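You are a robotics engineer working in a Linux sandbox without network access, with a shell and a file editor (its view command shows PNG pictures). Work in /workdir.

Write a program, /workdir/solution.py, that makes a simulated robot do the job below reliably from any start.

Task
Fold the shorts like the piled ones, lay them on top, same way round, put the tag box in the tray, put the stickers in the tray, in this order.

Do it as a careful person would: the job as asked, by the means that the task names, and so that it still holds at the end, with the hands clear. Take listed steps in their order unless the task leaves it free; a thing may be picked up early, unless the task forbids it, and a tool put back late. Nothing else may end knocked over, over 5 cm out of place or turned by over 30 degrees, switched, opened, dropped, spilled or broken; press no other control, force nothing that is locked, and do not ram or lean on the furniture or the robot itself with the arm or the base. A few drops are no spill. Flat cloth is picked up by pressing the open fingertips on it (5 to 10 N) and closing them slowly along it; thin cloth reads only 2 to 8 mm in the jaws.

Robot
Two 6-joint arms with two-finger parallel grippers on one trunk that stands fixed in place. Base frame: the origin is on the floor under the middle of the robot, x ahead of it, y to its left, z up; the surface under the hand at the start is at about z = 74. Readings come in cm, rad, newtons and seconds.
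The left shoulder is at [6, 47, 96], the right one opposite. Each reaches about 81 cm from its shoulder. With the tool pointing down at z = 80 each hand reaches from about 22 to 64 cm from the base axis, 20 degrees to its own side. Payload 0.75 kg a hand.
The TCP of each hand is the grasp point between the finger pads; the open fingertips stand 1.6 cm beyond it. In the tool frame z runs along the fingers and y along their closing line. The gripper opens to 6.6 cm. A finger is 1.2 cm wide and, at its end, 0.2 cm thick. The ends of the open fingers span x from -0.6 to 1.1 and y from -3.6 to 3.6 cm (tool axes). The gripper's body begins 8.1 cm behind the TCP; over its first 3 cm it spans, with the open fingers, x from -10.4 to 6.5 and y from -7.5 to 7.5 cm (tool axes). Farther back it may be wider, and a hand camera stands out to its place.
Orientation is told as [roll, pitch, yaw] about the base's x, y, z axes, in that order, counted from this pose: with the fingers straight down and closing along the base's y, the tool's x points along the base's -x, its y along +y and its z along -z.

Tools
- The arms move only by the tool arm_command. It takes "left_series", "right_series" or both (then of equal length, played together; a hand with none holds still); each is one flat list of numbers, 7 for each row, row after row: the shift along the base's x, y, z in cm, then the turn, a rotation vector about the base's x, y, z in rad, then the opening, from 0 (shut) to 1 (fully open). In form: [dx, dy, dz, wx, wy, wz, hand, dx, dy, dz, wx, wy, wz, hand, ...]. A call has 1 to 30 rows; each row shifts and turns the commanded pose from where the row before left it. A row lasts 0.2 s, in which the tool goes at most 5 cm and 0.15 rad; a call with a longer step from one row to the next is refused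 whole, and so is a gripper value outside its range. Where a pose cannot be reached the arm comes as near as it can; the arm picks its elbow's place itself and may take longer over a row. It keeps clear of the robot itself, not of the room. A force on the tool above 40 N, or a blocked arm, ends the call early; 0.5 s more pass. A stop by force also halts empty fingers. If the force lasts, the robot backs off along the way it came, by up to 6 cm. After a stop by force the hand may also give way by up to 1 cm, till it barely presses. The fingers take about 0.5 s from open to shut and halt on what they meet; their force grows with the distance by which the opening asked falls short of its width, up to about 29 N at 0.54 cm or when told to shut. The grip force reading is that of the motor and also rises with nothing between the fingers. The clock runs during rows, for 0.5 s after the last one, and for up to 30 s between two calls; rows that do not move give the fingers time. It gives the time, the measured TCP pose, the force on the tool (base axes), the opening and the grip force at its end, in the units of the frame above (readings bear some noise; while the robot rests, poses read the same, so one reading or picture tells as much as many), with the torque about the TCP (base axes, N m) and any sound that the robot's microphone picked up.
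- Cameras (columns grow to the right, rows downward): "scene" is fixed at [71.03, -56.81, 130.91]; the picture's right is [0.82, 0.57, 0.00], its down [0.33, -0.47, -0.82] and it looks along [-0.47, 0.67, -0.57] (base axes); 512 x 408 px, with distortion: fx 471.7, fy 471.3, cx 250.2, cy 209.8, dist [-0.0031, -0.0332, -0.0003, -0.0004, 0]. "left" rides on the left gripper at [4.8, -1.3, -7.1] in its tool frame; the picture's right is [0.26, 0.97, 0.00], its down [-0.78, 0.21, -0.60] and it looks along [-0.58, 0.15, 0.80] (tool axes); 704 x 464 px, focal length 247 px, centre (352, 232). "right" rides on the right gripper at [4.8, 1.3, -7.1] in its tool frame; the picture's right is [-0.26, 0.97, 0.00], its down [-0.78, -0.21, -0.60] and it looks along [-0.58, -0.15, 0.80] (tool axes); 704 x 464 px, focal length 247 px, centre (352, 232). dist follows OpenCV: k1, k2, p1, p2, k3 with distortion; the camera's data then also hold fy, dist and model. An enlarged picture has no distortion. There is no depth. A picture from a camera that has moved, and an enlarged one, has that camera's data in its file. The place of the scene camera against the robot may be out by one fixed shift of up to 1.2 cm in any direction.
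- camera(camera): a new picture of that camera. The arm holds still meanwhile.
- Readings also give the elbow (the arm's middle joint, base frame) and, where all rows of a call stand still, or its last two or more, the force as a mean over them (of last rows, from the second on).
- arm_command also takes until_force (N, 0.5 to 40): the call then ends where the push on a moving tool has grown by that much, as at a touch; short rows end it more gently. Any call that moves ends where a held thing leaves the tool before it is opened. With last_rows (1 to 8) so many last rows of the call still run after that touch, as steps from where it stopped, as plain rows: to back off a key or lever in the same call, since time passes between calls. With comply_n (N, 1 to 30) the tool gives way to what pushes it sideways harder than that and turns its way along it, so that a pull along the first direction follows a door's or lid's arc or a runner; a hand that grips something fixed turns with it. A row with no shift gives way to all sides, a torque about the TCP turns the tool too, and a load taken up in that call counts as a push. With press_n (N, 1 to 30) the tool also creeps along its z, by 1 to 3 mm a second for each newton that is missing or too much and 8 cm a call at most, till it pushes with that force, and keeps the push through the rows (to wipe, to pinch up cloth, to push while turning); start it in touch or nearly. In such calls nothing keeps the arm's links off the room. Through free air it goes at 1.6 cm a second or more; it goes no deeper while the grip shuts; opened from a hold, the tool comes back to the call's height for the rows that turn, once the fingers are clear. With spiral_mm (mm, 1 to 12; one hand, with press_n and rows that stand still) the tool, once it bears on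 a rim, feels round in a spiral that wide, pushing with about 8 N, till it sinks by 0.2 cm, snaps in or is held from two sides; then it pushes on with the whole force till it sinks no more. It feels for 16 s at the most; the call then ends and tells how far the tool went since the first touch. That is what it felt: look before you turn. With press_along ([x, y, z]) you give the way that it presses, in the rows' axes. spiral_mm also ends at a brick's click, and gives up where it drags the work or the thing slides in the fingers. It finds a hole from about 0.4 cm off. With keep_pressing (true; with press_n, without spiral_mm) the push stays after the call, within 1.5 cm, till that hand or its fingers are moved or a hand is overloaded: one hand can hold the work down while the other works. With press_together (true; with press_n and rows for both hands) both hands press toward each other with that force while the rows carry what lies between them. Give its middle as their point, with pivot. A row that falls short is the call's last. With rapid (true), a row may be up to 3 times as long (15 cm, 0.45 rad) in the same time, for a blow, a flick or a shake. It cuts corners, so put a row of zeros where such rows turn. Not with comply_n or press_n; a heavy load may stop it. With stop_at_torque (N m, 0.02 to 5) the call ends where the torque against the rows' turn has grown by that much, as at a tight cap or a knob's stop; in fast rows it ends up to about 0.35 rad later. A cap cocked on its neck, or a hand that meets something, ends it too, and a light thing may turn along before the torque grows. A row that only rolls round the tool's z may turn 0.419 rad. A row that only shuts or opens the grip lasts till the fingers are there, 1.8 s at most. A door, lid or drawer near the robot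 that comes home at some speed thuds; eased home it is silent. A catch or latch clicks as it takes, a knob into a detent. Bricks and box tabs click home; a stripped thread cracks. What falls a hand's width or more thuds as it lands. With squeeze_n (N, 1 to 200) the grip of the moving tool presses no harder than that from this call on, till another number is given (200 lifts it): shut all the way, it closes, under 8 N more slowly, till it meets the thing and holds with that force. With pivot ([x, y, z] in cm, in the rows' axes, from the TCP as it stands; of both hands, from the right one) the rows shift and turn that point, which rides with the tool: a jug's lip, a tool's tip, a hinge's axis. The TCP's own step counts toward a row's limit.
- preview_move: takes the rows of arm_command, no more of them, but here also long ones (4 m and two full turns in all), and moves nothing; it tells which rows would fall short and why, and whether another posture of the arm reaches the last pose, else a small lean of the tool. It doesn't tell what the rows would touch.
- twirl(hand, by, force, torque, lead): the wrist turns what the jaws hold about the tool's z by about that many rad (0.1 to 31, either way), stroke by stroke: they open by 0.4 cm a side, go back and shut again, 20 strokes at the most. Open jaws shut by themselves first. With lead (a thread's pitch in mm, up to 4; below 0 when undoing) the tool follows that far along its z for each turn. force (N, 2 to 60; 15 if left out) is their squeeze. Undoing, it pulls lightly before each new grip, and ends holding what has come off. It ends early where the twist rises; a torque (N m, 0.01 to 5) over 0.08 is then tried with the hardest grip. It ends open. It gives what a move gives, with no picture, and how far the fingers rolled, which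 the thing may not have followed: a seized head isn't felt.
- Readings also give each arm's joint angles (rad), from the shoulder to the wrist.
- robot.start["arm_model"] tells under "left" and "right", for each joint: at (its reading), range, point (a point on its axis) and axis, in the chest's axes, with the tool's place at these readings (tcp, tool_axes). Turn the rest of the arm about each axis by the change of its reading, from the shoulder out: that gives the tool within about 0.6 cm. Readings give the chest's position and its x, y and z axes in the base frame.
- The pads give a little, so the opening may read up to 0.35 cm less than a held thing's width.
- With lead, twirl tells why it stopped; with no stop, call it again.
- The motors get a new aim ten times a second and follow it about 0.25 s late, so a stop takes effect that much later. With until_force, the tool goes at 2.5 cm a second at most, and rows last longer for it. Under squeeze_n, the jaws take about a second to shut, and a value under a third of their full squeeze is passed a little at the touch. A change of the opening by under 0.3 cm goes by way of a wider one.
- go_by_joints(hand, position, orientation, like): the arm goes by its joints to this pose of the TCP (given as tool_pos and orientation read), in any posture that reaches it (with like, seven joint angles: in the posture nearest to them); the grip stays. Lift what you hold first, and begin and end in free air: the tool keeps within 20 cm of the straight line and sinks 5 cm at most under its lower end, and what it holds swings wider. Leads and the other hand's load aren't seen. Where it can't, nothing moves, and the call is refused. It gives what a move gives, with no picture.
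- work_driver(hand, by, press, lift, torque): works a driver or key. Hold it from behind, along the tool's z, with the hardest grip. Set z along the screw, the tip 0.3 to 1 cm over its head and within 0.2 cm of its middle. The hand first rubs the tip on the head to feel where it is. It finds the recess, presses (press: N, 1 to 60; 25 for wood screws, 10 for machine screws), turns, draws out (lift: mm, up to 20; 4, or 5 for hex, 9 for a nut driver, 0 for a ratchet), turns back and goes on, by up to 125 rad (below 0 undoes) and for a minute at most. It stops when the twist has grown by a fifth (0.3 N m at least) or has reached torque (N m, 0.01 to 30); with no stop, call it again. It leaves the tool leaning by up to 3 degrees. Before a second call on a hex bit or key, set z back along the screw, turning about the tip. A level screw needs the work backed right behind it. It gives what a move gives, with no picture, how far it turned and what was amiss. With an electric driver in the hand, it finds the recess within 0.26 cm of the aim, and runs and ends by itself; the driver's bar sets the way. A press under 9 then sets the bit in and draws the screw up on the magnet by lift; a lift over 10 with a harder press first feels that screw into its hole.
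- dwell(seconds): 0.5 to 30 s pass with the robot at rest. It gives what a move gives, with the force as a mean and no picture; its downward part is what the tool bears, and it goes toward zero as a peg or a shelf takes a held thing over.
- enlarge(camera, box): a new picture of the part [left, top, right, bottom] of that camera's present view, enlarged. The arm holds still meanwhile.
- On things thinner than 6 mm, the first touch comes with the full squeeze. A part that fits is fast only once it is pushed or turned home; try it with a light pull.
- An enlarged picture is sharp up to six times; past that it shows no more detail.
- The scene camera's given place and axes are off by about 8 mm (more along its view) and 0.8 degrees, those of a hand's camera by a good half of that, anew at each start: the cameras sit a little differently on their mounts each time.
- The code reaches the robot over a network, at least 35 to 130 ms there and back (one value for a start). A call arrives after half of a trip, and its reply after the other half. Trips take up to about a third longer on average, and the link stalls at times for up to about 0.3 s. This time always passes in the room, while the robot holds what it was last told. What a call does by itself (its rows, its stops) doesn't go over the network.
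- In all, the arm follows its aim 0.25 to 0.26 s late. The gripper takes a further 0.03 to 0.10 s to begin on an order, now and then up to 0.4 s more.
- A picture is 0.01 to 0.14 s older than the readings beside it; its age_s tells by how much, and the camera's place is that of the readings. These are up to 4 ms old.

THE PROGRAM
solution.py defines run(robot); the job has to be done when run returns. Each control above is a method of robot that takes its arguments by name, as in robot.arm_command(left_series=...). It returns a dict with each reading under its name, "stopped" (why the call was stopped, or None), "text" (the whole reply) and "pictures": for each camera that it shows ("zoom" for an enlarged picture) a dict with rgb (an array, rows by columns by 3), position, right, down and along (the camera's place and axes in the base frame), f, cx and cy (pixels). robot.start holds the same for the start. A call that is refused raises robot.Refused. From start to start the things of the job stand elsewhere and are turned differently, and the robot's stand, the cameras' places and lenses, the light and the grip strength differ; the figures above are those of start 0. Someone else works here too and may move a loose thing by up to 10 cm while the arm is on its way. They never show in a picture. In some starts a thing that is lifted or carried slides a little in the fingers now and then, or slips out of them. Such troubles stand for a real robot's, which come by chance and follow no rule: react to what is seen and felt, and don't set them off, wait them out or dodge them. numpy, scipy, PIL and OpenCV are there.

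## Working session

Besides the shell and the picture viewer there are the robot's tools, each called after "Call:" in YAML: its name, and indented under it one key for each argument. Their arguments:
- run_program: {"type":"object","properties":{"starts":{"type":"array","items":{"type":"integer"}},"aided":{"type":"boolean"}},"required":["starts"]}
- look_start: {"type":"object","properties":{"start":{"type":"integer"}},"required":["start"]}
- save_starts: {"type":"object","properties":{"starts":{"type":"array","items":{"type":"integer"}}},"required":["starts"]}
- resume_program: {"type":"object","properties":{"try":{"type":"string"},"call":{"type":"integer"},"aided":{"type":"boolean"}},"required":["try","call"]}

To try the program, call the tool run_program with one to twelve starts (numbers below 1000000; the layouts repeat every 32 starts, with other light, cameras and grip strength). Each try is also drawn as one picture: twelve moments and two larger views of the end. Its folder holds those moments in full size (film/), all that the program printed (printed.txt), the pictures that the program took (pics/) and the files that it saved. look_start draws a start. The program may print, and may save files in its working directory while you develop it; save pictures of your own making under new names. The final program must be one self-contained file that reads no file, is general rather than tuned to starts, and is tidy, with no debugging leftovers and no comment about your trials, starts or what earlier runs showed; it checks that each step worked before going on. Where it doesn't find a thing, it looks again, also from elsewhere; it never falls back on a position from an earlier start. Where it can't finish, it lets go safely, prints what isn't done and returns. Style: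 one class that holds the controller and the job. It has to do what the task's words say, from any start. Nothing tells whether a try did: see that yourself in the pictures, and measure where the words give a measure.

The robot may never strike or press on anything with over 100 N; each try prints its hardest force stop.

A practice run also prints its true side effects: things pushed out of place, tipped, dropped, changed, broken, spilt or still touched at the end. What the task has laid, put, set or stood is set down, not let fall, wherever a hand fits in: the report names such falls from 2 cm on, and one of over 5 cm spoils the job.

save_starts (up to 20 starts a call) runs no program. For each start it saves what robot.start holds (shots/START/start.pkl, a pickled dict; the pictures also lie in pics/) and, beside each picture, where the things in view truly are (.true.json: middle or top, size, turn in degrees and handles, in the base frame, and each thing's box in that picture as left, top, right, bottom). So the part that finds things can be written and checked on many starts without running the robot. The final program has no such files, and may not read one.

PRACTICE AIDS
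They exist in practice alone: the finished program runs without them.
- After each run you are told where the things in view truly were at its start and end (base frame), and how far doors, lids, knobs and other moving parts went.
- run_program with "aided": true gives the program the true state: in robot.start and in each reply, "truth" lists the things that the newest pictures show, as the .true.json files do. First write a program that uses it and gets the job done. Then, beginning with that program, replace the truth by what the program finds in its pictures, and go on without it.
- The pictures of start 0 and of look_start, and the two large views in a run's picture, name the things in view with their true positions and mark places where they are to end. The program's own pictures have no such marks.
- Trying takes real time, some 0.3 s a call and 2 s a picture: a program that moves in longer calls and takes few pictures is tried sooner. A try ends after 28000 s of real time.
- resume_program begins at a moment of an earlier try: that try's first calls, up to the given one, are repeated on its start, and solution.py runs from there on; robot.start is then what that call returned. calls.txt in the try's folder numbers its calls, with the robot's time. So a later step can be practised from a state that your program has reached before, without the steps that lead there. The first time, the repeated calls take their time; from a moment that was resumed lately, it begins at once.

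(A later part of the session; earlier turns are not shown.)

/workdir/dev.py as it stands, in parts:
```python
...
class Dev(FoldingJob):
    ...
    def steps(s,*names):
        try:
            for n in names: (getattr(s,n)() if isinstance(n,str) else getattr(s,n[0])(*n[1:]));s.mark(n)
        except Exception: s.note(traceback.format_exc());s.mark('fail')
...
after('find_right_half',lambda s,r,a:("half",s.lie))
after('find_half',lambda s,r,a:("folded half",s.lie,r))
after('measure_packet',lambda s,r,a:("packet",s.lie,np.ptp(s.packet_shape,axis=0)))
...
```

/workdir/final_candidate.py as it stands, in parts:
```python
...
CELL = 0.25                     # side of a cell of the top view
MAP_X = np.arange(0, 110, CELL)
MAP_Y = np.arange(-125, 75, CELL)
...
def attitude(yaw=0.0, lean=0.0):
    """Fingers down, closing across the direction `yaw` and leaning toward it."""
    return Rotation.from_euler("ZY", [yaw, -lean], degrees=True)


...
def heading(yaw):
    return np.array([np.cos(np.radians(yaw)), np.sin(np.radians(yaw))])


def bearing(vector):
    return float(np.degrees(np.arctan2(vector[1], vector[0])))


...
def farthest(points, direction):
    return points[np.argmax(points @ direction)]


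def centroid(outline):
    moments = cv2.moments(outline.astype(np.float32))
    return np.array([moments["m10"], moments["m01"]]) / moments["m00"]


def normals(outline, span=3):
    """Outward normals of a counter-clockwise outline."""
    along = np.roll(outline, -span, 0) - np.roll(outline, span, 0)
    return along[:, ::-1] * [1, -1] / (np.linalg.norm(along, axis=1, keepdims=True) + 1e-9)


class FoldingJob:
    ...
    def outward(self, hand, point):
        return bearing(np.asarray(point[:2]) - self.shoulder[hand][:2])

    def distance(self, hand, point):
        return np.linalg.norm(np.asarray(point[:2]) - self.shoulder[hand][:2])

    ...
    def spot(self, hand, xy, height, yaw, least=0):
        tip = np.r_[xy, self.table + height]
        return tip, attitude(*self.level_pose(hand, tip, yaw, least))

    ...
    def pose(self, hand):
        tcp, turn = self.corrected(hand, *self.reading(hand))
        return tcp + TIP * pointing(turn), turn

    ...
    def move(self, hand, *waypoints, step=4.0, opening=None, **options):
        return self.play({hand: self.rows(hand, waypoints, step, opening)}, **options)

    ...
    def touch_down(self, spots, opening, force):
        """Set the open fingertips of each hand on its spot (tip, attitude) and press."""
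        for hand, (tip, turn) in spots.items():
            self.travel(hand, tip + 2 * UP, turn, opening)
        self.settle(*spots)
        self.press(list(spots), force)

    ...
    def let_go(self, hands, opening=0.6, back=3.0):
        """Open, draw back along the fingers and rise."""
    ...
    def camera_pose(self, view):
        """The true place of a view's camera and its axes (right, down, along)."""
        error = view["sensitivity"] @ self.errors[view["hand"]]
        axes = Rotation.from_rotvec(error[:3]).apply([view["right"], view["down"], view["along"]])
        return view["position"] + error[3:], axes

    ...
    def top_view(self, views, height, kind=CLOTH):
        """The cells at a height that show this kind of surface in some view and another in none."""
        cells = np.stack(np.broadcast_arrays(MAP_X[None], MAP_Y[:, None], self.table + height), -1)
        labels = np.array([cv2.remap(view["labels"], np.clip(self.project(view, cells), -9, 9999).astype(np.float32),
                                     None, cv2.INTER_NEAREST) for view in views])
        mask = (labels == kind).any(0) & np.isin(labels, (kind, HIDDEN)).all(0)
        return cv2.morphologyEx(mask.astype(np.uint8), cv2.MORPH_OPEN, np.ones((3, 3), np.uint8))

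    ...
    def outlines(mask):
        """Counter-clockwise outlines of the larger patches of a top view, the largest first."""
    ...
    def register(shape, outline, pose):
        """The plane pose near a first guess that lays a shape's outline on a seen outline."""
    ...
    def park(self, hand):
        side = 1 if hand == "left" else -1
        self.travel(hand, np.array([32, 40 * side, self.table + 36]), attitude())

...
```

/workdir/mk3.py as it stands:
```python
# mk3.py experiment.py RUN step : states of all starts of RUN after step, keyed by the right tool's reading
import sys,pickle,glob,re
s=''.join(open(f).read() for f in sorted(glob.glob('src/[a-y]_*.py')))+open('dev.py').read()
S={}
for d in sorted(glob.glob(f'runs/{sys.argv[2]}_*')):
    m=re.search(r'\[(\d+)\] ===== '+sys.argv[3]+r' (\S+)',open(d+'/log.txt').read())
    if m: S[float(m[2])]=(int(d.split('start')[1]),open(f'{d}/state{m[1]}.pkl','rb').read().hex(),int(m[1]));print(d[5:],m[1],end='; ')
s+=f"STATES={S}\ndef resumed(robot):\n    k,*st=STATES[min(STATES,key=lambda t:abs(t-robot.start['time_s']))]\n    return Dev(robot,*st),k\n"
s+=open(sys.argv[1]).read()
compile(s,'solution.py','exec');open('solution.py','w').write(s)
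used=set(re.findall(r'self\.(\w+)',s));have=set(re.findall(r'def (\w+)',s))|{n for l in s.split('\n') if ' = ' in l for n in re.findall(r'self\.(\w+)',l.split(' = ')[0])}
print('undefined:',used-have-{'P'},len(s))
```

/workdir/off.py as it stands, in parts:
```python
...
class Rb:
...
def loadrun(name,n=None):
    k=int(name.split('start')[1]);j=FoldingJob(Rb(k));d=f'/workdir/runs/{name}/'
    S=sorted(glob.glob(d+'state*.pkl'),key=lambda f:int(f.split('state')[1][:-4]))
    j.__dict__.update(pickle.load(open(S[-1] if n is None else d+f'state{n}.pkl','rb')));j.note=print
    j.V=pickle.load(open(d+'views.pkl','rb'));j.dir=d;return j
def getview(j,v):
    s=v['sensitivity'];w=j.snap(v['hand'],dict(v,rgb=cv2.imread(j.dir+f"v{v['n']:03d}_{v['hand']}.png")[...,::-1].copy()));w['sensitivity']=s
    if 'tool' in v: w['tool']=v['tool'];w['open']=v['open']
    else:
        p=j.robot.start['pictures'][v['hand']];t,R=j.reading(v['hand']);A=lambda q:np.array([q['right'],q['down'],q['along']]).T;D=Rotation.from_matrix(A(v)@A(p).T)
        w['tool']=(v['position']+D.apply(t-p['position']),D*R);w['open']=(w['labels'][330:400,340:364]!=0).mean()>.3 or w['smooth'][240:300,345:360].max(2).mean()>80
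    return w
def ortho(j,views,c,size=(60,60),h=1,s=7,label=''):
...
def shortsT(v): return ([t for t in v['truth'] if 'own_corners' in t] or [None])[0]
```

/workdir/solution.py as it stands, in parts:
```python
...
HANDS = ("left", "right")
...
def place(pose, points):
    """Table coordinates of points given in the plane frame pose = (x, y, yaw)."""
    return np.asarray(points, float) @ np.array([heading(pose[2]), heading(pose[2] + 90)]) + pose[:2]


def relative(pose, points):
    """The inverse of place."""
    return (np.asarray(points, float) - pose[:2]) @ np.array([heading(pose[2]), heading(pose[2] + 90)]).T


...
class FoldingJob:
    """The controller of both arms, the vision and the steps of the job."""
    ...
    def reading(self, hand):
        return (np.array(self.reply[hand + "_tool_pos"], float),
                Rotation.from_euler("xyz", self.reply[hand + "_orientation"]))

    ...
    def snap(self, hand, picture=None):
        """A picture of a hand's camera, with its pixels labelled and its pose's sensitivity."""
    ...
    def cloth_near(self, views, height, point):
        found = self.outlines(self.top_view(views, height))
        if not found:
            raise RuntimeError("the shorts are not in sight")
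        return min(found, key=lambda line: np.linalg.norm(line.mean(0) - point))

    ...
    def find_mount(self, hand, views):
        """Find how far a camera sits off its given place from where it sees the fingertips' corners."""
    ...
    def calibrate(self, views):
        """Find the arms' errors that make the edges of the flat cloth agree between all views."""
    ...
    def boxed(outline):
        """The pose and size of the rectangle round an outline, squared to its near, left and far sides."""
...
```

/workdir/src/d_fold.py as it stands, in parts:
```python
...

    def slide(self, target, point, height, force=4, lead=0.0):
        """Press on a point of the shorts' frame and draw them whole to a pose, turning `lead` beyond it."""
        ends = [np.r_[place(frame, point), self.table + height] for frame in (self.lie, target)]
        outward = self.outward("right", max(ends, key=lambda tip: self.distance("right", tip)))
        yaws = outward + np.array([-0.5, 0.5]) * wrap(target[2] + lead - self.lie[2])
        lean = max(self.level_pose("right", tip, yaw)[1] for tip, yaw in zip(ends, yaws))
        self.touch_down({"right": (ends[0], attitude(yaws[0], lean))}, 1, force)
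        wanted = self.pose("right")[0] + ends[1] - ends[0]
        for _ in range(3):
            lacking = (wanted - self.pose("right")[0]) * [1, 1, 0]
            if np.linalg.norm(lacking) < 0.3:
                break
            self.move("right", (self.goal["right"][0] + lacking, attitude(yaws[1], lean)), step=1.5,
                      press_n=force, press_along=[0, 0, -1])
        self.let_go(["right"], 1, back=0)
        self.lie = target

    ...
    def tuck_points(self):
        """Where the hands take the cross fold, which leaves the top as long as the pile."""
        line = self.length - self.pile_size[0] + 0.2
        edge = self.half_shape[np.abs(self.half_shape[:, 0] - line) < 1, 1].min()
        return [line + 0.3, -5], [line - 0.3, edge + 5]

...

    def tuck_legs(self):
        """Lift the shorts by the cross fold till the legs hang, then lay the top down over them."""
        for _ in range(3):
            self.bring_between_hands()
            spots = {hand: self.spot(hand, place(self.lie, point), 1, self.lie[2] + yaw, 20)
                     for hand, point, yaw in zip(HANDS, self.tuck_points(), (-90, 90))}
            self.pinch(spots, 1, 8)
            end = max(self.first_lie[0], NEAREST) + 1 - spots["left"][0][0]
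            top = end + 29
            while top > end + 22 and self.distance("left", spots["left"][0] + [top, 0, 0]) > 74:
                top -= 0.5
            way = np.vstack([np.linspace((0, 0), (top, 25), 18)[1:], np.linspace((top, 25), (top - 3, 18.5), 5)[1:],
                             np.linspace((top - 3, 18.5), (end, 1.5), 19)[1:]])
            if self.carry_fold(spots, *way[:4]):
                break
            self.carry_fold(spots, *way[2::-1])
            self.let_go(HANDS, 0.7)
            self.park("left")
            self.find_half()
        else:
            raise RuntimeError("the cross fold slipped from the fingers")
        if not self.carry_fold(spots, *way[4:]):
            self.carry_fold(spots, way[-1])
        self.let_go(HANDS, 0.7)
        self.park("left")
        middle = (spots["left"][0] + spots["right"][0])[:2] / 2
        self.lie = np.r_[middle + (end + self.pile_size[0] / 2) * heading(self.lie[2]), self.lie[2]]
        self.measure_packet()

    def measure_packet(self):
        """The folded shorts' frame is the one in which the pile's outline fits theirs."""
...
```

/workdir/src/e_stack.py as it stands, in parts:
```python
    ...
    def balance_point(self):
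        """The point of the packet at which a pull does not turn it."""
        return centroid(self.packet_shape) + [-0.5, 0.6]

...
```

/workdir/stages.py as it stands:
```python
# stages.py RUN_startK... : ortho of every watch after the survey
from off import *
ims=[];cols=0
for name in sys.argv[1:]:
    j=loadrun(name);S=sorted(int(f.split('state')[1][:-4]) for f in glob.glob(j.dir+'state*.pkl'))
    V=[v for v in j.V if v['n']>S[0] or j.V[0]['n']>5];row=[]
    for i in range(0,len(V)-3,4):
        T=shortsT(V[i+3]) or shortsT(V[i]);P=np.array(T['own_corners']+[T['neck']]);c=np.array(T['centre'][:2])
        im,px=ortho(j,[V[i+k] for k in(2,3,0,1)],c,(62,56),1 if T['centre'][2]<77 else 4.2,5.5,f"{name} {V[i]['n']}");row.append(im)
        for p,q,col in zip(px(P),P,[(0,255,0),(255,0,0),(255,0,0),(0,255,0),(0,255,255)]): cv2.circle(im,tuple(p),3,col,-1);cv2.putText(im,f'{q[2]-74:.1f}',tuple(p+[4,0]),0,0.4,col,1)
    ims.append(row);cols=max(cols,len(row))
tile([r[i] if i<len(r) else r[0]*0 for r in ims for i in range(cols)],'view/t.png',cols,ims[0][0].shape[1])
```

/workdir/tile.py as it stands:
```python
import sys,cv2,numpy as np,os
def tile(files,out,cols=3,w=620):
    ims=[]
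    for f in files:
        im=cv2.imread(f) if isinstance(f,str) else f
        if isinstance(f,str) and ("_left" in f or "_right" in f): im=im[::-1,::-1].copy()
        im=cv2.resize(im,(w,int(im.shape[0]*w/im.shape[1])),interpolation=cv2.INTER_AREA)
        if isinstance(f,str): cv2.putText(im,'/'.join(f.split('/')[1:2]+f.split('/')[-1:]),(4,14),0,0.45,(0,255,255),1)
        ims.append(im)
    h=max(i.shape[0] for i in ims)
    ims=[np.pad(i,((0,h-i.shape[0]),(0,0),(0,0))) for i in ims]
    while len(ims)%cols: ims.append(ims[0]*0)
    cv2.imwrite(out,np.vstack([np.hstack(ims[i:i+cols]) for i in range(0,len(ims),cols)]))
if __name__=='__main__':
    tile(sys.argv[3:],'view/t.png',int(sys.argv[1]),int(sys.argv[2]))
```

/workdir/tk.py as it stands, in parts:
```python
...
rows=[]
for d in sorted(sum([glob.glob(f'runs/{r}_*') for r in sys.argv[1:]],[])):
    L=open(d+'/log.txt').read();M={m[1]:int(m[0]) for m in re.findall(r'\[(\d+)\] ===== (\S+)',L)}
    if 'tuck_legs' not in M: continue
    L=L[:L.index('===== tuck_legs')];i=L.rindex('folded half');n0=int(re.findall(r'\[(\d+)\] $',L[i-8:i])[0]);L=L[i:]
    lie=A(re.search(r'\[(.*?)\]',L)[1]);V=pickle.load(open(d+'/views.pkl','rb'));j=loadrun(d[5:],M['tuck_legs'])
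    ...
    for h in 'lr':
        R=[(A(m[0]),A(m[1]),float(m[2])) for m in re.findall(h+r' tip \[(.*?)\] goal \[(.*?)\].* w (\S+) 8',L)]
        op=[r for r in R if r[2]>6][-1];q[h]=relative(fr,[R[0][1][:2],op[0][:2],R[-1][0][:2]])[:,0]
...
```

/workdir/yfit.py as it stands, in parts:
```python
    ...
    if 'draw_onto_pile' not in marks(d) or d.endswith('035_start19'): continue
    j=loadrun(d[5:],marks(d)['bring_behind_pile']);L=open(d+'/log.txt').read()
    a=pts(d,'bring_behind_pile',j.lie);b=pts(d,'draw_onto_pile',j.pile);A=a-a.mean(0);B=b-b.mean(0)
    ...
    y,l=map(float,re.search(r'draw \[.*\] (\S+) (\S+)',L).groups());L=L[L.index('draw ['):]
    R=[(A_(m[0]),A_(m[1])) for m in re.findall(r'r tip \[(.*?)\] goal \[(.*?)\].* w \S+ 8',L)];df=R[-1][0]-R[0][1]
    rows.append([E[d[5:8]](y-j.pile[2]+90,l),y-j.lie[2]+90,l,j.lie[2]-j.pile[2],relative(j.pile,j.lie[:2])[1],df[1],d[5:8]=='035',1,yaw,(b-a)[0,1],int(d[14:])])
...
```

```bash
cd /workdir && cp solution.py final_040.py && cp -r src src_v40 && cat > ends.py <<'E'
# hem0, hem1, waist0, waist1, neck (x y), copied from the replies
ENDS={
'040_start101':"46.7 -86.1 49.0 -89.0 57.3 -78.3 54.0 -77.7 57.1 -59.2",
'040_start102':"47.0 -93.5 47.3 -94.7 54.3 -82.6 52.6 -81.5 53.2 -63.2",
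'040_start103':"49.0 -87.7 50.9 -88.3 57.7 -75.8 54.0 -75.2 54.5 -56.8",
'040_start104':"41.8 -98.1 42.8 -96.0 49.5 -85.3 47.9 -88.0 48.5 -69.4",
'040_start105':"52.1 -81.1 51.5 -83.2 57.5 -72.1 55.1 -72.4 58.3 -53.9",
'040_start106':"49.1 -96.7 49.6 -97.8 56.6 -85.9 54.0 -87.1 54.8 -68.8",
'040_start107':"40.4 -88.6 42.1 -92.0 51.7 -80.8 50.0 -79.2 53.1 -61.3",
'040_start108':"47.6 -95.3 49.5 -96.6 54.6 -84.9 52.6 -85.6 53.0 -66.6",
'040_start109':"43.6 -93.8 45.3 -94.9 52.4 -84.1 50.3 -82.8 52.2 -64.8",
'040_start110':"51.5 -100.4 53.4 -100.4 58.9 -87.1 56.2 -87.8 53.9 -69.7",
'040_start111':"48.3 -101.5 49.1 -102.8 56.0 -91.1 54.1 -91.5 55.6 -72.7",
'040_start113':"55.0 -95.9 56.4 -95.9 61.1 -86.2 58.3 -88.1 59.3 -69.2",
}
E
cat > una.py <<'E'
from off import *
import os
from ends import ENDS
np.set_printoptions(precision=1)
PILES=pickle.load(open('piles.pkl','rb'))
def load(name):
    k=int(name.split('start')[1]);j=FoldingJob(Rb(k));V=[];base={h:j.reading(h) for h in HANDS};j.reply=dict(j.reply);n=0
    for f in sorted(glob.glob(f'runs/{name}/pics/*.png')):
        h=f[:-4].split('_')[-1]
        if h not in HANDS: continue
        v={a:np.array(b) if isinstance(b,list) else b for a,b in json.load(open(f[:-4]+'.json')).items()};v['rgb']=cv2.imread(f)[...,::-1].copy()
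        p=j.robot.start['pictures'][h];t,R=base[h];A=lambda q:np.array([q['right'],q['down'],q['along']]).T;D=Rotation.from_matrix(A(v)@A(p).T)
        j.reply.update({h+'_tool_pos':v['position']+D.apply(t-p['position']),h+'_orientation':(D*R).as_euler('xyz'),h+'_gripper_width':6.6*(len(V)<2 or len(V)%2)})
        V.append(dict(j.snap(h,v),file=f))
    for h in HANDS: j.find_mount(h,V[:20])
    j.calibrate(V[:20]);R=[v for v in V[20:] if v['hand']=='right'];j.W=[R[i:i+4] for i in range(0,len(R),4)];j.V=V
    P=PILES[k%32][0];j.true=np.r_[P['centre'][:2],P['yaw']+90];j.pile_height=3.3
    o=j.cloth_near(V[12:14]+j.W[0],2.8,j.true[:2]);j.pile,j.pile_size=j.boxed(o);j.pile_shape=relative(j.pile,o)
    return j
def one(name):
    j=load(name);W=j.W[-1];im,px=ortho(j,[W[i] for i in(2,3,0,1)],j.true,(42,46),4,10,name)
    cv2.polylines(im,[px(place(j.true,np.array([[1,1],[1,-1],[-1,-1],[-1,1]])*[13.9,15.85]))],True,(0,255,0),1)
    cv2.polylines(im,[px(place(j.pile,j.pile_shape))],True,(255,255,0),1)
    own=relative(j.pile,j.cloth_near(W,4.3,j.pile[:2]));o=[name,'seen overhang far/left/near/right',np.r_[own.max(0),-own.min(0)]-np.tile(j.pile_size/2,2)]
    if name in ENDS:
        E=np.array(ENDS[name].split(),float).reshape(-1,2);c=relative(j.true,E);o+=['true far/left/right',np.r_[c.max(0),-c[:,1].min()]-[13.9,15.85,15.85]]
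    print(*o,flush=True);return im
if __name__=='__main__':
    import multiprocessing as mp
    N=[d[5:] for r in sys.argv[1:] for d in sorted(glob.glob(f'runs/{r}*'))]
    tile([one(n) for n in N],'view/t.png',min(len(N),4 if len(N)>10 else 5),440 if len(N)>10 else 380)
E
time python3 una.py 040
```

```text
040_start101 seen overhang far/left/near/right [ 0.5 -0.2  0.6  0.1] true far/left/right [ 0.6 -1.  -0.5]
040_start102 seen overhang far/left/near/right [-0.3  0.2  1.   1. ] true far/left/right [-0.8 -0.1 -0.2]
040_start103 seen overhang far/left/near/right [1.4 0.4 0.2 0.3] true far/left/right [ 1.4  0.1 -0.6]
040_start104 seen overhang far/left/near/right [ 1.  -0.4  0.1  1.2] true far/left/right [ 0.2 -3.3 -0.2]
040_start105 seen overhang far/left/near/right [ 0.2 -0.5  0.3  0.3] true far/left/right [-1.1 -1.5 -0.6]
040_start106 seen overhang far/left/near/right [ 0.3 -0.4  0.5  0.7] true far/left/right [ 0.  -2.5 -0.8]
040_start107 seen overhang far/left/near/right [ 0.8 -0.3  1.1  3.1] true far/left/right [ 0.4 -2.9  2.1]
040_start108 seen overhang far/left/near/right [ 0.2 -0.3  1.7  0.3] true far/left/right [-1.  -1.1 -1. ]
040_start109 seen overhang far/left/near/right [ 0.3 -0.2  0.6  1.2] true far/left/right [-0.  -1.3 -0.4]
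040_start110 seen overhang far/left/near/right [ 1.8  0.6  0.1 -0. ] true far/left/right [ 2.2  0.1 -1.5]
040_start111 seen overhang far/left/near/right [-0.3 -0.1  0.6  0.4] true far/left/right [-0.4 -0.6 -0.8]
040_start113 seen overhang far/left/near/right [-0.5 -0.1  1.  -1. ] true far/left/right [-0.7 -2.1 -3.1]
real	0m47.902s
user	1m6.309s
sys	0m1.286s
```

View /workdir/view/t.png

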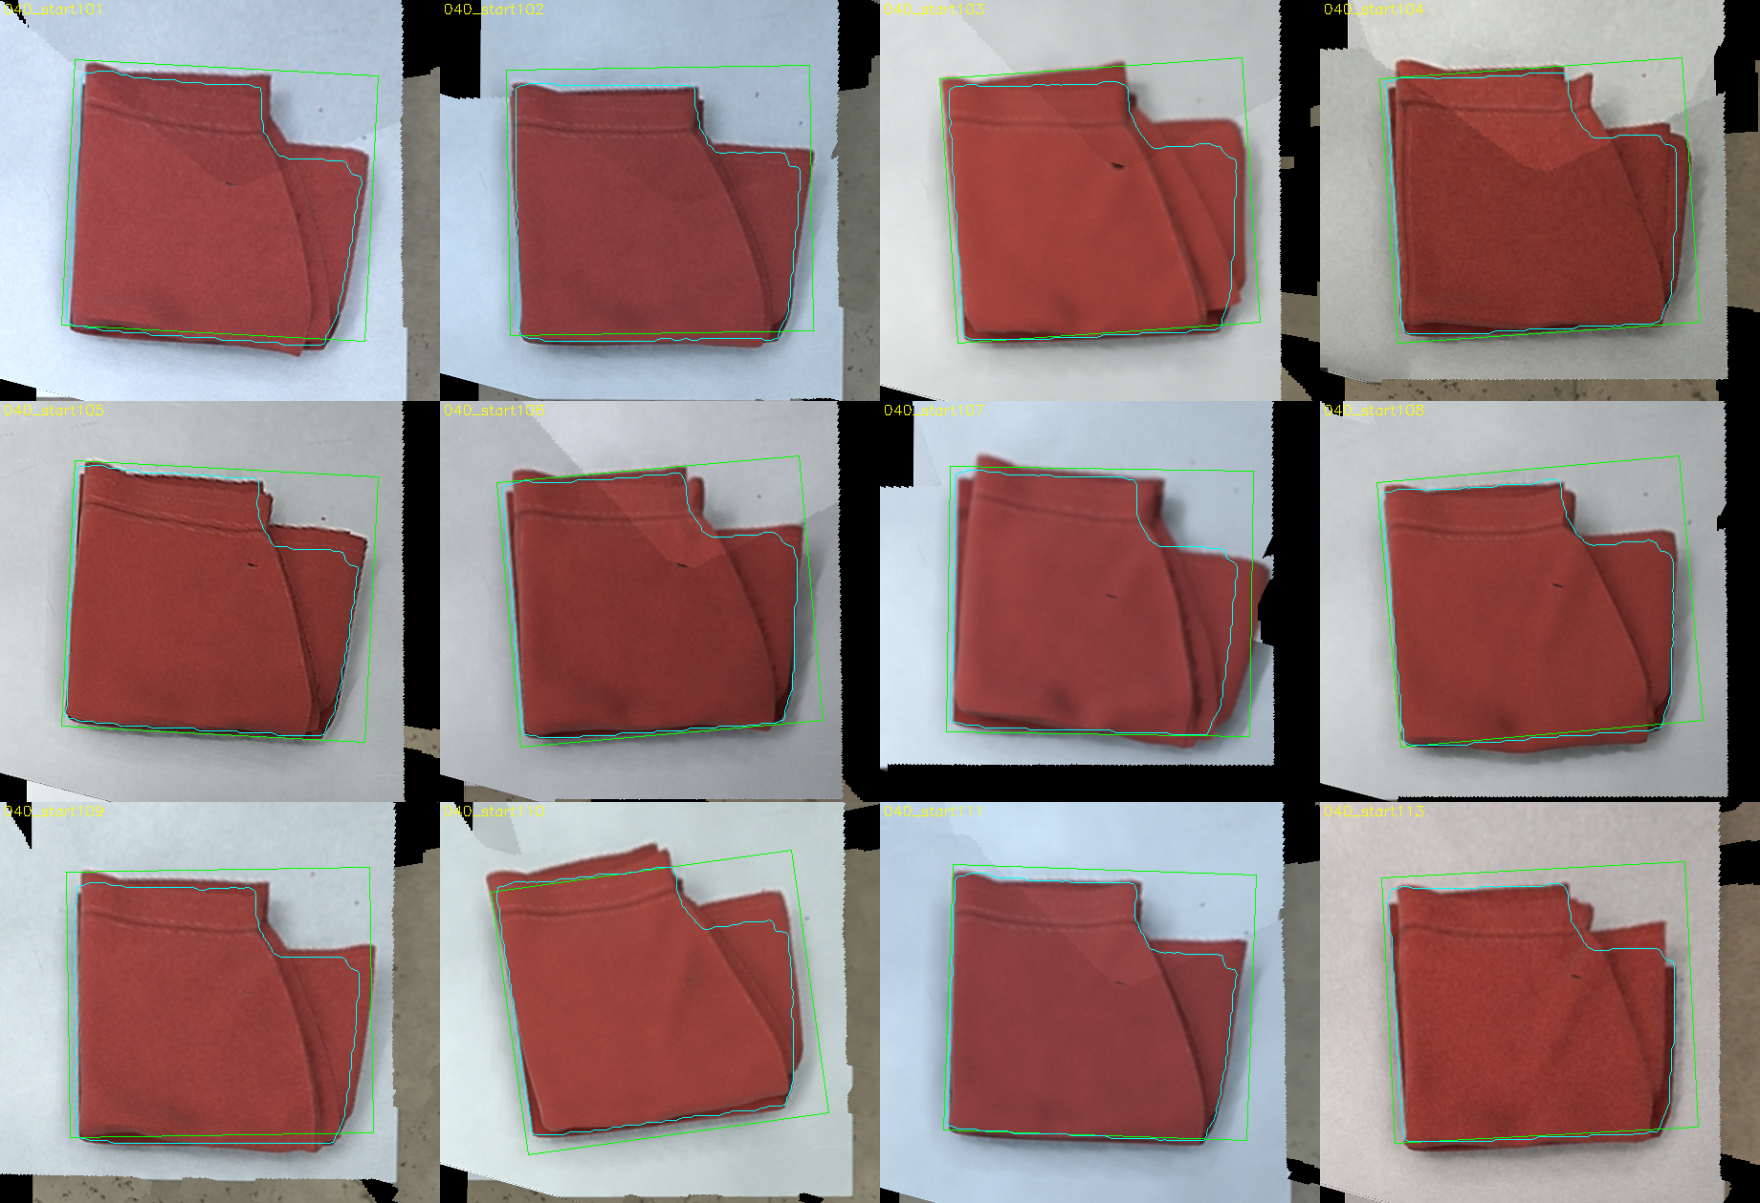

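```bash
cd /workdir && cat > ust.py <<'E'
from una import *
rows=[]
for n in sys.argv[1:]:
    j=load(n);row=[]
    for W in j.W[4:]:
        found=j.outlines(j.top_view(W,1.3));eye=j.camera_pose(W[2])[0]
        o=min(found,key=lambda l:np.linalg.norm(l.mean(0)-eye[:2]-[17,-2]));c=(o.min(0)+o.max(0))/2
        if np.linalg.norm(c-j.true[:2])<6 and W is not j.W[-1]: continue
        t=''
        if np.ptp(o,axis=0).max()<36:
            p=j.register(j.pile_shape,o,j.boxed(o)[0])[0];t=str(np.ptp(relative(p,o),axis=0))
        im,px=ortho(j,[W[i] for i in(2,3,0,1)],c,(52,42),4 if W is j.W[-1] else 1.3,6,n[9:]+t);row.append(im)
        if t and W is not j.W[-1]: cv2.polylines(im,[px(place(p,j.pile_shape))],True,(255,255,0),1)
    rows.append(row)
c=max(map(len,rows));tile([r[i] if i<len(r) else r[0]*0 for r in rows for i in range(c)],'view/t.png',c,252)
E
python3 ust.py 040_start107 040_start113 040_start103 040_start110
```

```text
(no output)
```

View /workdir/view/t.png

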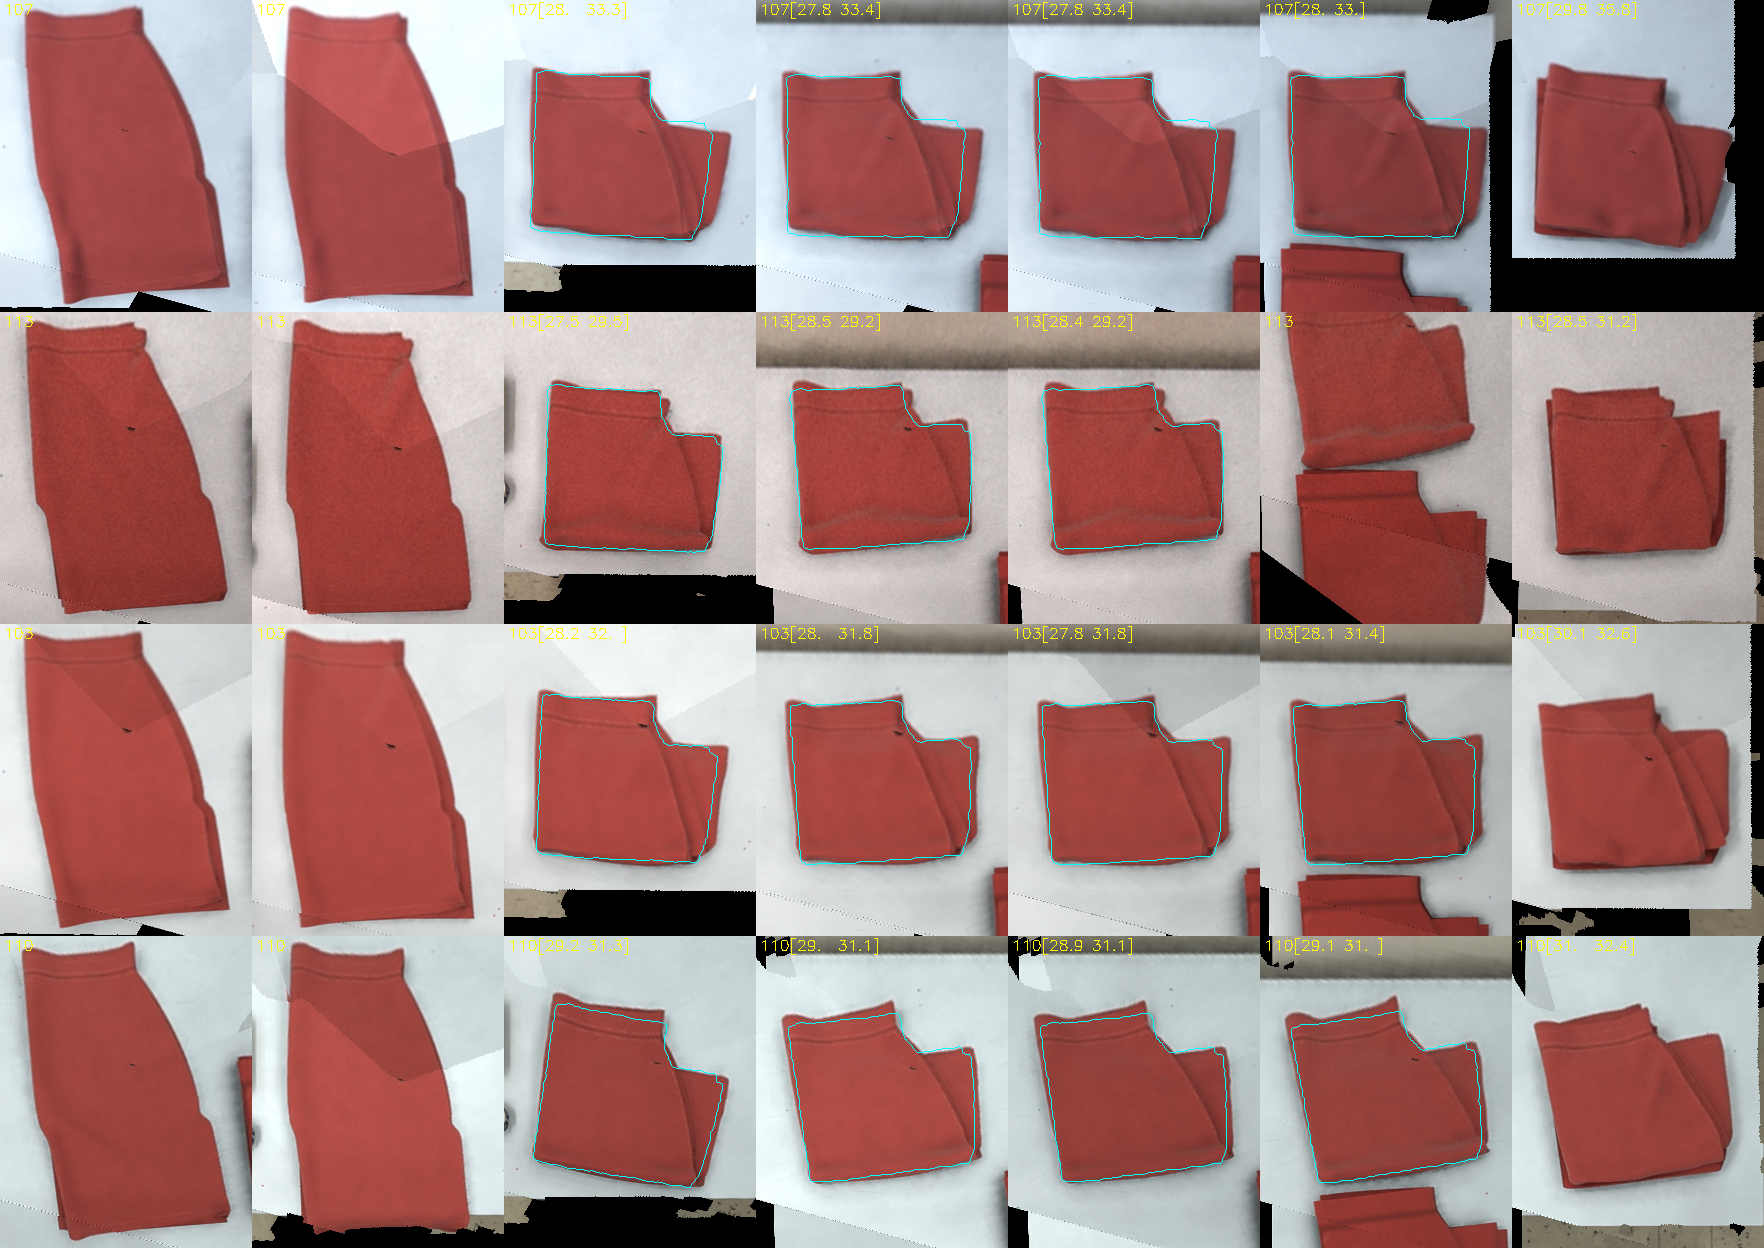

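```bash
cd /workdir && cat > tk2.py <<'E'
from off import *
import re,os
A=lambda s:np.array(s.split(),float)
D=pickle.load(open('tk.pkl','rb')) if os.path.exists('tk.pkl') else {}
for d in sorted(sum([glob.glob(f'runs/{r}_*') for r in sys.argv[1:]],[])):
    L=open(d+'/log.txt').read();M={m[1]:int(m[0]) for m in re.findall(r'\[(\d+)\] ===== (\S+)',L)}
    if 'tuck_legs' not in M: continue
    L=L[:L.index('===== tuck_legs')];i=L.rindex('folded half');n0=int(re.findall(r'\[(\d+)\] $',L[i-8:i])[0]);L=L[i:]
    lie=A(re.search(r'\[(.*?)\]',L)[1]);j=loadrun(d[5:],M['tuck_legs']);V=j.V
    T=lambda n:[shortsT(v) for v in V if v['n']<=n and shortsT(v)][-1]
    W=[getview(j,v) for v in V if v['n']<=n0 and v['n']>n0-8][-4:];o=j.cloth_near(W,1.2,place(lie,centroid(j.half_shape)))
    q={}
    for h in 'lr':
        R=[(A(m[0]),A(m[1]),float(m[2])) for m in re.findall(h+r' tip \[(.*?)\] goal \[(.*?)\].* w (\S+) 8',L)]
        op=[r for r in R if r[2]>6][-1];E=[(A(m[0]),A(m[1]),float(m[2])) for m in re.findall(h+r' tip \[(.*?)\] goal \[(.*?)\].* w (\S+)',L[:L.index('packet')])];e=[r for r in E if 0.1<r[2]<1.6][-1]
        q[h]=np.array([R[0][1],op[0],R[-1][0],e[0],e[1]]);q[h+'w']=e[2]
    D[d[5:]]=dict(lie=lie,o=o,q=q,T0=T(n0),T1=T(M['tuck_legs']),plie=j.lie,ps=j.packet_shape,pile=j.pile_shape,size=j.pile_size,length=j.length,half=j.half_shape,first=j.first_lie,stops=L.count('STOP'))
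pickle.dump(D,open('tk.pkl','wb'))
E
python3 tk2.py 035 036 037 038 039; cat > tk3.py <<'E'
from off import *
D=pickle.load(open('tk.pkl','rb'));np.set_printoptions(precision=1);rows=[];ims=[]
def fold(o,a,b,loss=0.6):
    fr=np.r_[a,bearing(a-b)-90];p=relative(fr,o);m=np.zeros((len(MAP_Y),len(MAP_X)),np.uint8)
    for s in(1,-1):
        h=p[s*p[:,0]>0]*[s,1];cv2.fillPoly(m,[np.int32(np.round((place(fr,h)-[MAP_X[0],MAP_Y[0]])/CELL))],1)
    l=FoldingJob.outlines(m)[0];return l-normals(l)*CELL/2
for n,d in D.items():
    if n in('035_start19',): continue
    r=[]
    for k in(0,2):
        l=fold(d['o'],d['q']['l'][k,:2],d['q']['r'][k,:2]);p=FoldingJob.register(d['pile'],l,FoldingJob.boxed(l)[0])[0];r+=[*np.ptp(relative(p,l),axis=0)]
    q=d['q'];rows.append(r+[*np.ptp(d['ps'],axis=0),*d['lie'],q['lw'],q['rw'],(q['r'][3]-q['r'][2]-q['l'][3]+q['l'][2])[0],(q['r'][3]-q['r'][2]-q['l'][3]+q['l'][2])[1],d['first'][0]])
    if len(sys.argv)>1: print(n,np.array(rows[-1]))
X=np.array(rows);np.set_printoptions(precision=2);print(X.mean(0),X.std(0),sep='\n')
for t in(4,5):
    for c in(t-4,t-2):
        r=X[:,t]-X[:,c];print(t,c,'corr',np.corrcoef(X[:,t],X[:,c])[0,1].round(2),'resid',r.mean().round(2),r.std().round(2),np.array([np.corrcoef(r,X[:,i])[0,1] for i in range(6,X.shape[1])]))
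E
python3 tk3.py
```

```text
[27.33 31.7  27.04 31.97 27.72 30.53 27.5   1.   -0.92  0.77  0.8  -0.6  -0.51 26.39]
[0.24 0.48 0.32 0.57 0.51 0.65 5.27 4.85 0.72 0.08 0.07 0.34 0.41 3.44]
4 0 corr 0.53 resid 0.39 0.44 [-0.46 -0.56 -0.4  -0.08 -0.2  -0.32 -0.09 -0.12]
4 2 corr 0.39 resid 0.69 0.49 [-0.41 -0.55 -0.4  -0.13 -0.24 -0.32 -0.32 -0.04]
5 1 corr 0.25 resid -1.16 0.71 [-0.03  0.11 -0.02  0.21 -0.06  0.33 -0.17 -0.07]
5 3 corr 0.44 resid -1.43 0.65 [ 0.02  0.1  -0.04  0.3   0.03  0.17  0.03  0.04]
```

```bash
cd /workdir && python3 - <<'E'
p='src/d_fold.py';s=open(p).read()
a=s.index('        wanted = self.pose("right")[0] + ends[1] - ends[0]');b=s.index('        self.let_go(["right"], 1, back=0)')
s=s[:a]+'        self.shove((ends[1] - ends[0])[:2], attitude(yaws[1], lean), force)\n'+s[b:]
s=s.replace('''    def slide(self,''','''    def shove(self, way, turn, force):
        """Take the pressing right hand, and the cloth under it, a given way over the table."""
        wanted = self.pose("right")[0][:2] + way
        for _ in range(3):
            lacking = np.r_[wanted - self.pose("right")[0][:2], 0]
            if np.linalg.norm(lacking) < 0.3:
                return
            self.move("right", (self.goal["right"][0] + lacking, turn), step=1.5, press_n=force, press_along=[0, 0, -1])

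    def slide(self,''')
s=s.replace("line = self.length - self.pile_size[0] + 0.2","line = self.length - self.pile_size[0] + 0.35 - 0.05 * np.clip(self.lie[1], -10, 5)")
s+='''    def spread_packet(self, by):
        """Hold the waistband down and slide the legs' uncovered corner away from it, so that the cross fold turns."""
        waist = self.packet_shape.max(0) - [4.2, 3.5]
        corner = farthest(self.packet_shape, [0.5, -1]) + [-3.5, 3.5]
        target = self.lie.copy()
        while self.distance("left", place(target, waist)) > 70.5:
            target[:2] += [-0.4, 0.1]
        if target[0] < self.lie[0] - 1:
            self.slide(target, self.balance_point(), 1.2, 6)
            self.measure_packet()
        points = place(self.lie, [waist, corner])
        for hand, point in zip(HANDS, points):
            self.touch_down({hand: self.spot(hand, point, 1, self.outward(hand, point))}, 0.3, 4)
        self.shove(by * heading(bearing(points[1] - points[0])), self.goal["right"][1], 4)
        self.let_go(HANDS, 0.3, back=0)
        self.park("left")
        self.measure_packet()

'''
open(p,'w').write(s)
E
cat > x4.py <<'E'
def run(robot):
    j,k=resumed(robot);j.P=dict()
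    j.steps(('spread_packet',1.6),('spread_packet',-1.6))
E
python3 mk3.py x4.py 039 tuck_legs
```

```text
039_start34 168; 039_start53 173; 039_start58 152; 039_start65 169; 039_start68 169; 039_start69 171; 039_start75 176; 039_start79 165; 039_start81 171; 039_start86 160; 039_start89 177; 039_start91 169; undefined: set() 998496
```

Call:
resume_program:
  try: "039_start79"
  call: 165
  aided: true

```text
start 79: the program ran to its end; ended at 364 s after 69 calls; force stops 0; side effects: none; picture: runs/041_start79/film.png
truly, at the start (base frame, cm): red shorts middle [48.8, -38.0, 74.3], its own corners (two of the hem, then the upper outer ends) [[25.0, -6.3, 74.6], [25.0, -69.7, 74.6], [73.0, -57.8, 74.7], [72.9, -18.5, 75.1]], the middle of its top edge [73.0, -38.0, 74.2], 100% lying open; tag box middle [33.7, 9.7, 75.4], turned 105.0 degrees; order tray top [48.0, 6.0, 74.4], turned -90.0 degrees; stickers middle [32.0, -1.5, 75.3], turned 155.0 degrees; tray middle [48.0, 6.0, 76.0], turned -90.0 degrees
truly, at the end (base frame, cm): red shorts middle [30.1, -21.0, 74.9], its own corners (two of the hem, then the upper outer ends) [[30.8, -38.1, 74.1], [34.2, -38.6, 74.7], [46.3, -28.6, 74.4], [44.9, -28.6, 76.6]], the middle of its top edge [48.1, -9.8, 75.5], 32% lying open; tag box middle [33.7, 9.7, 75.4], turned 105.0 degrees; order tray top [48.0, 6.0, 74.4], turned -90.0 degrees; stickers middle [32.0, -1.5, 75.3], turned 155.0 degrees
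```

```bash
cd /workdir; d=$(ls -d runs/041*); cut -c1-120 $d/log.txt | sed -e 's/  */ /g' | grep -v "w 0.0\|w 6.6 $\|w 6.59 $"; python3 stages.py ${d#runs/}
```

```text
[170] . r tip [ 37.8 -22. 75.1] goal [ 37.6 -22. 75.1] F [0.2, 0.3, 5.8] w 6.59 6 
[171] . r tip [ 37.9 -22. 75. ] goal [ 37.6 -22. 75. ] F [-0.1, 1.4, 10.3] w 6.59 6 
[172] . r tip [ 37.8 -22. 75. ] goal [ 37.6 -22. 75. ] F [-0.1, 1.5, 9.5] w 6.59 6 
[173] . r tip [ 31.5 -20.3 75. ] goal [ 30.4 -20.2 75. ] F [6.2, 4.1, 8.9] w 6.59 6 
[174] . r tip [ 30.7 -20.2 74.9] goal [ 29.6 -20.1 74.9] F [6.8, 2.7, 9.3] w 6.59 6 
[178] T [[31.5, -37.5, 74.1], [34.9, -37.7, 74.8], [45.8, -28.6, 74.4], [44.5, -28.5, 76.6]] [48.1, -10.2, 75.9] 78.0
[183] . r tip [ 19.6 -20.3 113.2] goal [ 19.4 -20.5 114. ] F [-1.0, -0.7, -0.8] w 6.61 
[184] packet [ 31. -22.5 -10.6] [28.9 29.8]
[185] . l tip [ 43. -13.2 75.4] goal [ 43.2 -13. 77. ] F [-6.3, 11.9, 6.5] w 2.02 
[186] . l tip [ 43. -13.2 75.4] goal [ 43.2 -13. 77. ] F [8.8, -13.1, -1.3] w 2.02 
[187] . l tip [ 42.9 -12.8 75.7] goal [ 43.2 -13. 77. ] F [6.0, -10.8, -5.3] w 2.02 
[188] . l tip [ 43. -12.8 76.4] goal [ 43.2 -13. 77. ] F [1.9, -4.0, -4.5] w 2.02 
[189] . l tip [ 43.4 -13.1 75.7] goal [ 43.2 -13. 75.7] F [-7.3, 12.0, 4.5] w 2.02 4 
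[190] . l tip [ 43.5 -13.3 75.4] goal [ 43.2 -13. 75.4] F [-6.1, 9.8, 7.4] w 2.02 4 
[191] . l tip [ 43.5 -13.4 75.4] goal [ 43.2 -13. 75.4] F [-1.8, 2.9, 5.8] w 2.02 4 
[192] . r tip [ 31.1 -33.3 77. ] goal [ 30.8 -33.3 77. ] F [1.9, 0.8, 2.6] w 2.0 
[193] . r tip [ 31. -33.3 75.6] goal [ 30.8 -33.3 75.6] F [1.3, 0.4, 4.1] w 2.0 4 
[194] . r tip [ 31. -33.2 74.8] goal [ 30.8 -33.3 74.8] F [1.1, 0.4, 3.5] w 2.0 4 
[195] . r tip [ 31. -33.2 74.6] goal [ 30.8 -33.3 74.6] F [-0.7, -1.0, 8.9] w 1.98 4 
[196] . r tip [ 31. -33.2 74.6] goal [ 30.8 -33.3 74.6] F [1.0, 0.7, 6.9] w 1.98 4 
[197] . r tip [ 30.5 -34.1 74.6] goal [ 29.9 -34.7 74.6] F [5.5, 4.8, 6.2] w 1.98 4 
[198] . r tip [ 30.3 -34.4 74.6] goal [ 29.7 -35.1 74.6] F [4.7, 5.0, 9.1] w 1.98 4 
[199] . l tip [ 43.6 -13.4 75.4] goal [ 43.2 -13. 75.4] F [-2.5, 3.0, 5.8] w 2.02 
[199] . r tip [ 30.2 -34.4 74.6] goal [ 29.7 -35.1 74.6] F [5.4, 5.5, 7.5] w 1.98 
[200] . l tip [ 43.3 -12.9 79.3] goal [ 43.2 -13. 82.4] F [0.3, -1.4, -5.6] w 2.02 
[200] . r tip [ 29.3 -35.2 80.7] goal [ 29.7 -35.1 81.6] F [-0.7, -0.4, -6.2] w 2.0 
[201] . l tip [ 32.7 39.4 109.5] goal [ 32. 40. 110.] F [0.4, -0.5, -4.7] w 2.02 
[203] T [[30.4, -38.8, 74.1], [33.9, -39.1, 74.7], [46.3, -28.6, 74.4], [45.0, -28.6, 76.6]] [48.1, -9.8, 75.5] 77.9
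[204] . r tip [ 32.8 -32.5 107.4] goal [ 33. -32.5 108. ] F [-3.1, -1.3, -3.0] w 6.61 
[208] . r tip [ 19.3 -20.4 113.5] goal [ 19. -20.5 114. ] F [-0.6, -3.8, -3.7] w 6.61 
[209] packet [ 31.2 -23. -9.8] [29.1 31. ]
[209] ===== ('spread_packet', 1.6) 322.9
[210] . l tip [ 44.3 -13. 76.1] goal [ 43.8 -13.1 77. ] F [-7.8, 11.4, 2.7] w 2.02 
[211] . l tip [ 44.1 -13.1 76.1] goal [ 43.8 -13.1 77. ] F [5.3, -6.8, -3.0] w 2.02 
[212] . l tip [ 43.7 -13. 76. ] goal [ 43.8 -13.1 77. ] F [9.2, -13.9, -5.8] w 2.02 
[213] . l tip [ 43.7 -13. 76.6] goal [ 43.8 -13.1 77. ] F [7.6, -12.1, -5.6] w 2.02 
[214] . l tip [ 43.7 -13.2 75.6] goal [ 43.8 -13.1 75.6] F [-5.4, 10.9, 4.7] w 2.02 4 
[215] . l tip [ 43.9 -13.4 75.5] goal [ 43.8 -13.1 75.5] F [-5.6, 10.0, 7.3] w 2.02 4 
[216] . l tip [ 43.9 -13.4 75.5] goal [ 43.8 -13.1 75.5] F [-4.8, 9.6, 6.6] w 2.02 4 
[217] . r tip [ 30.2 -34.7 77. ] goal [ 30.2 -34.6 77. ] F [0.9, 1.2, 3.5] w 2.0 
[218] . r tip [ 30.3 -34.7 75.6] goal [ 30.2 -34.6 75.6] F [1.6, 0.6, 2.3] w 2.0 4 
[219] . r tip [ 30.3 -34.7 75. ] goal [ 30.2 -34.6 75. ] F [1.7, 0.7, 3.2] w 2.0 4 
[220] . r tip [ 30.3 -34.7 74.6] goal [ 30.2 -34.6 74.6] F [-0.7, -0.2, 8.6] w 1.98 4 
[221] . r tip [ 30.3 -34.8 74.6] goal [ 30.2 -34.6 74.6] F [0.5, 0.4, 9.6] w 1.98 4 
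[222] . r tip [ 30.8 -33.9 74.6] goal [ 31. -33.2 74.6] F [-4.5, -4.3, 8.3] w 1.98 4 
[223] . r tip [ 31.1 -33.4 74.6] goal [ 31.3 -32.8 74.6] F [-5.0, -4.6, 9.7] w 1.98 4 
[224] . l tip [ 43.9 -13.6 75.4] goal [ 43.8 -13.1 75.5] F [-2.6, 5.7, 6.0] w 2.02 
[224] . r tip [ 31.2 -33.3 74.6] goal [ 31.3 -32.8 74.6] F [-4.2, -4.5, 8.0] w 1.98 
[225] . l tip [ 43.5 -12.9 79.1] goal [ 43.8 -13.1 82.5] F [0.9, -2.5, -5.6] w 2.02 
[225] . r tip [ 30.8 -33.3 80.7] goal [ 31.3 -32.8 81.6] F [-0.2, -0.5, -5.0] w 2.0 
[226] . l tip [ 32.3 39. 109.3] goal [ 32. 40. 110.] F [1.4, -0.1, -3.3] w 2.02 
[228] T [[30.8, -38.1, 74.1], [34.2, -38.6, 74.7], [46.3, -28.6, 74.4], [44.9, -28.6, 76.6]] [48.1, -9.8, 75.5] 77.8
[229] . r tip [ 33. -33.2 107.4] goal [ 33.2 -33. 108. ] F [-3.6, -1.8, -3.7] w 6.61 
[233] . r tip [ 19.1 -21.3 113.7] goal [ 19.2 -21. 114. ] F [-1.5, -3.4, -4.3] w 6.61 
[234] packet [ 31.2 -22.9 -9.9] [29.1 30.3]
[234] ===== ('spread_packet', -1.6) 363.3
```

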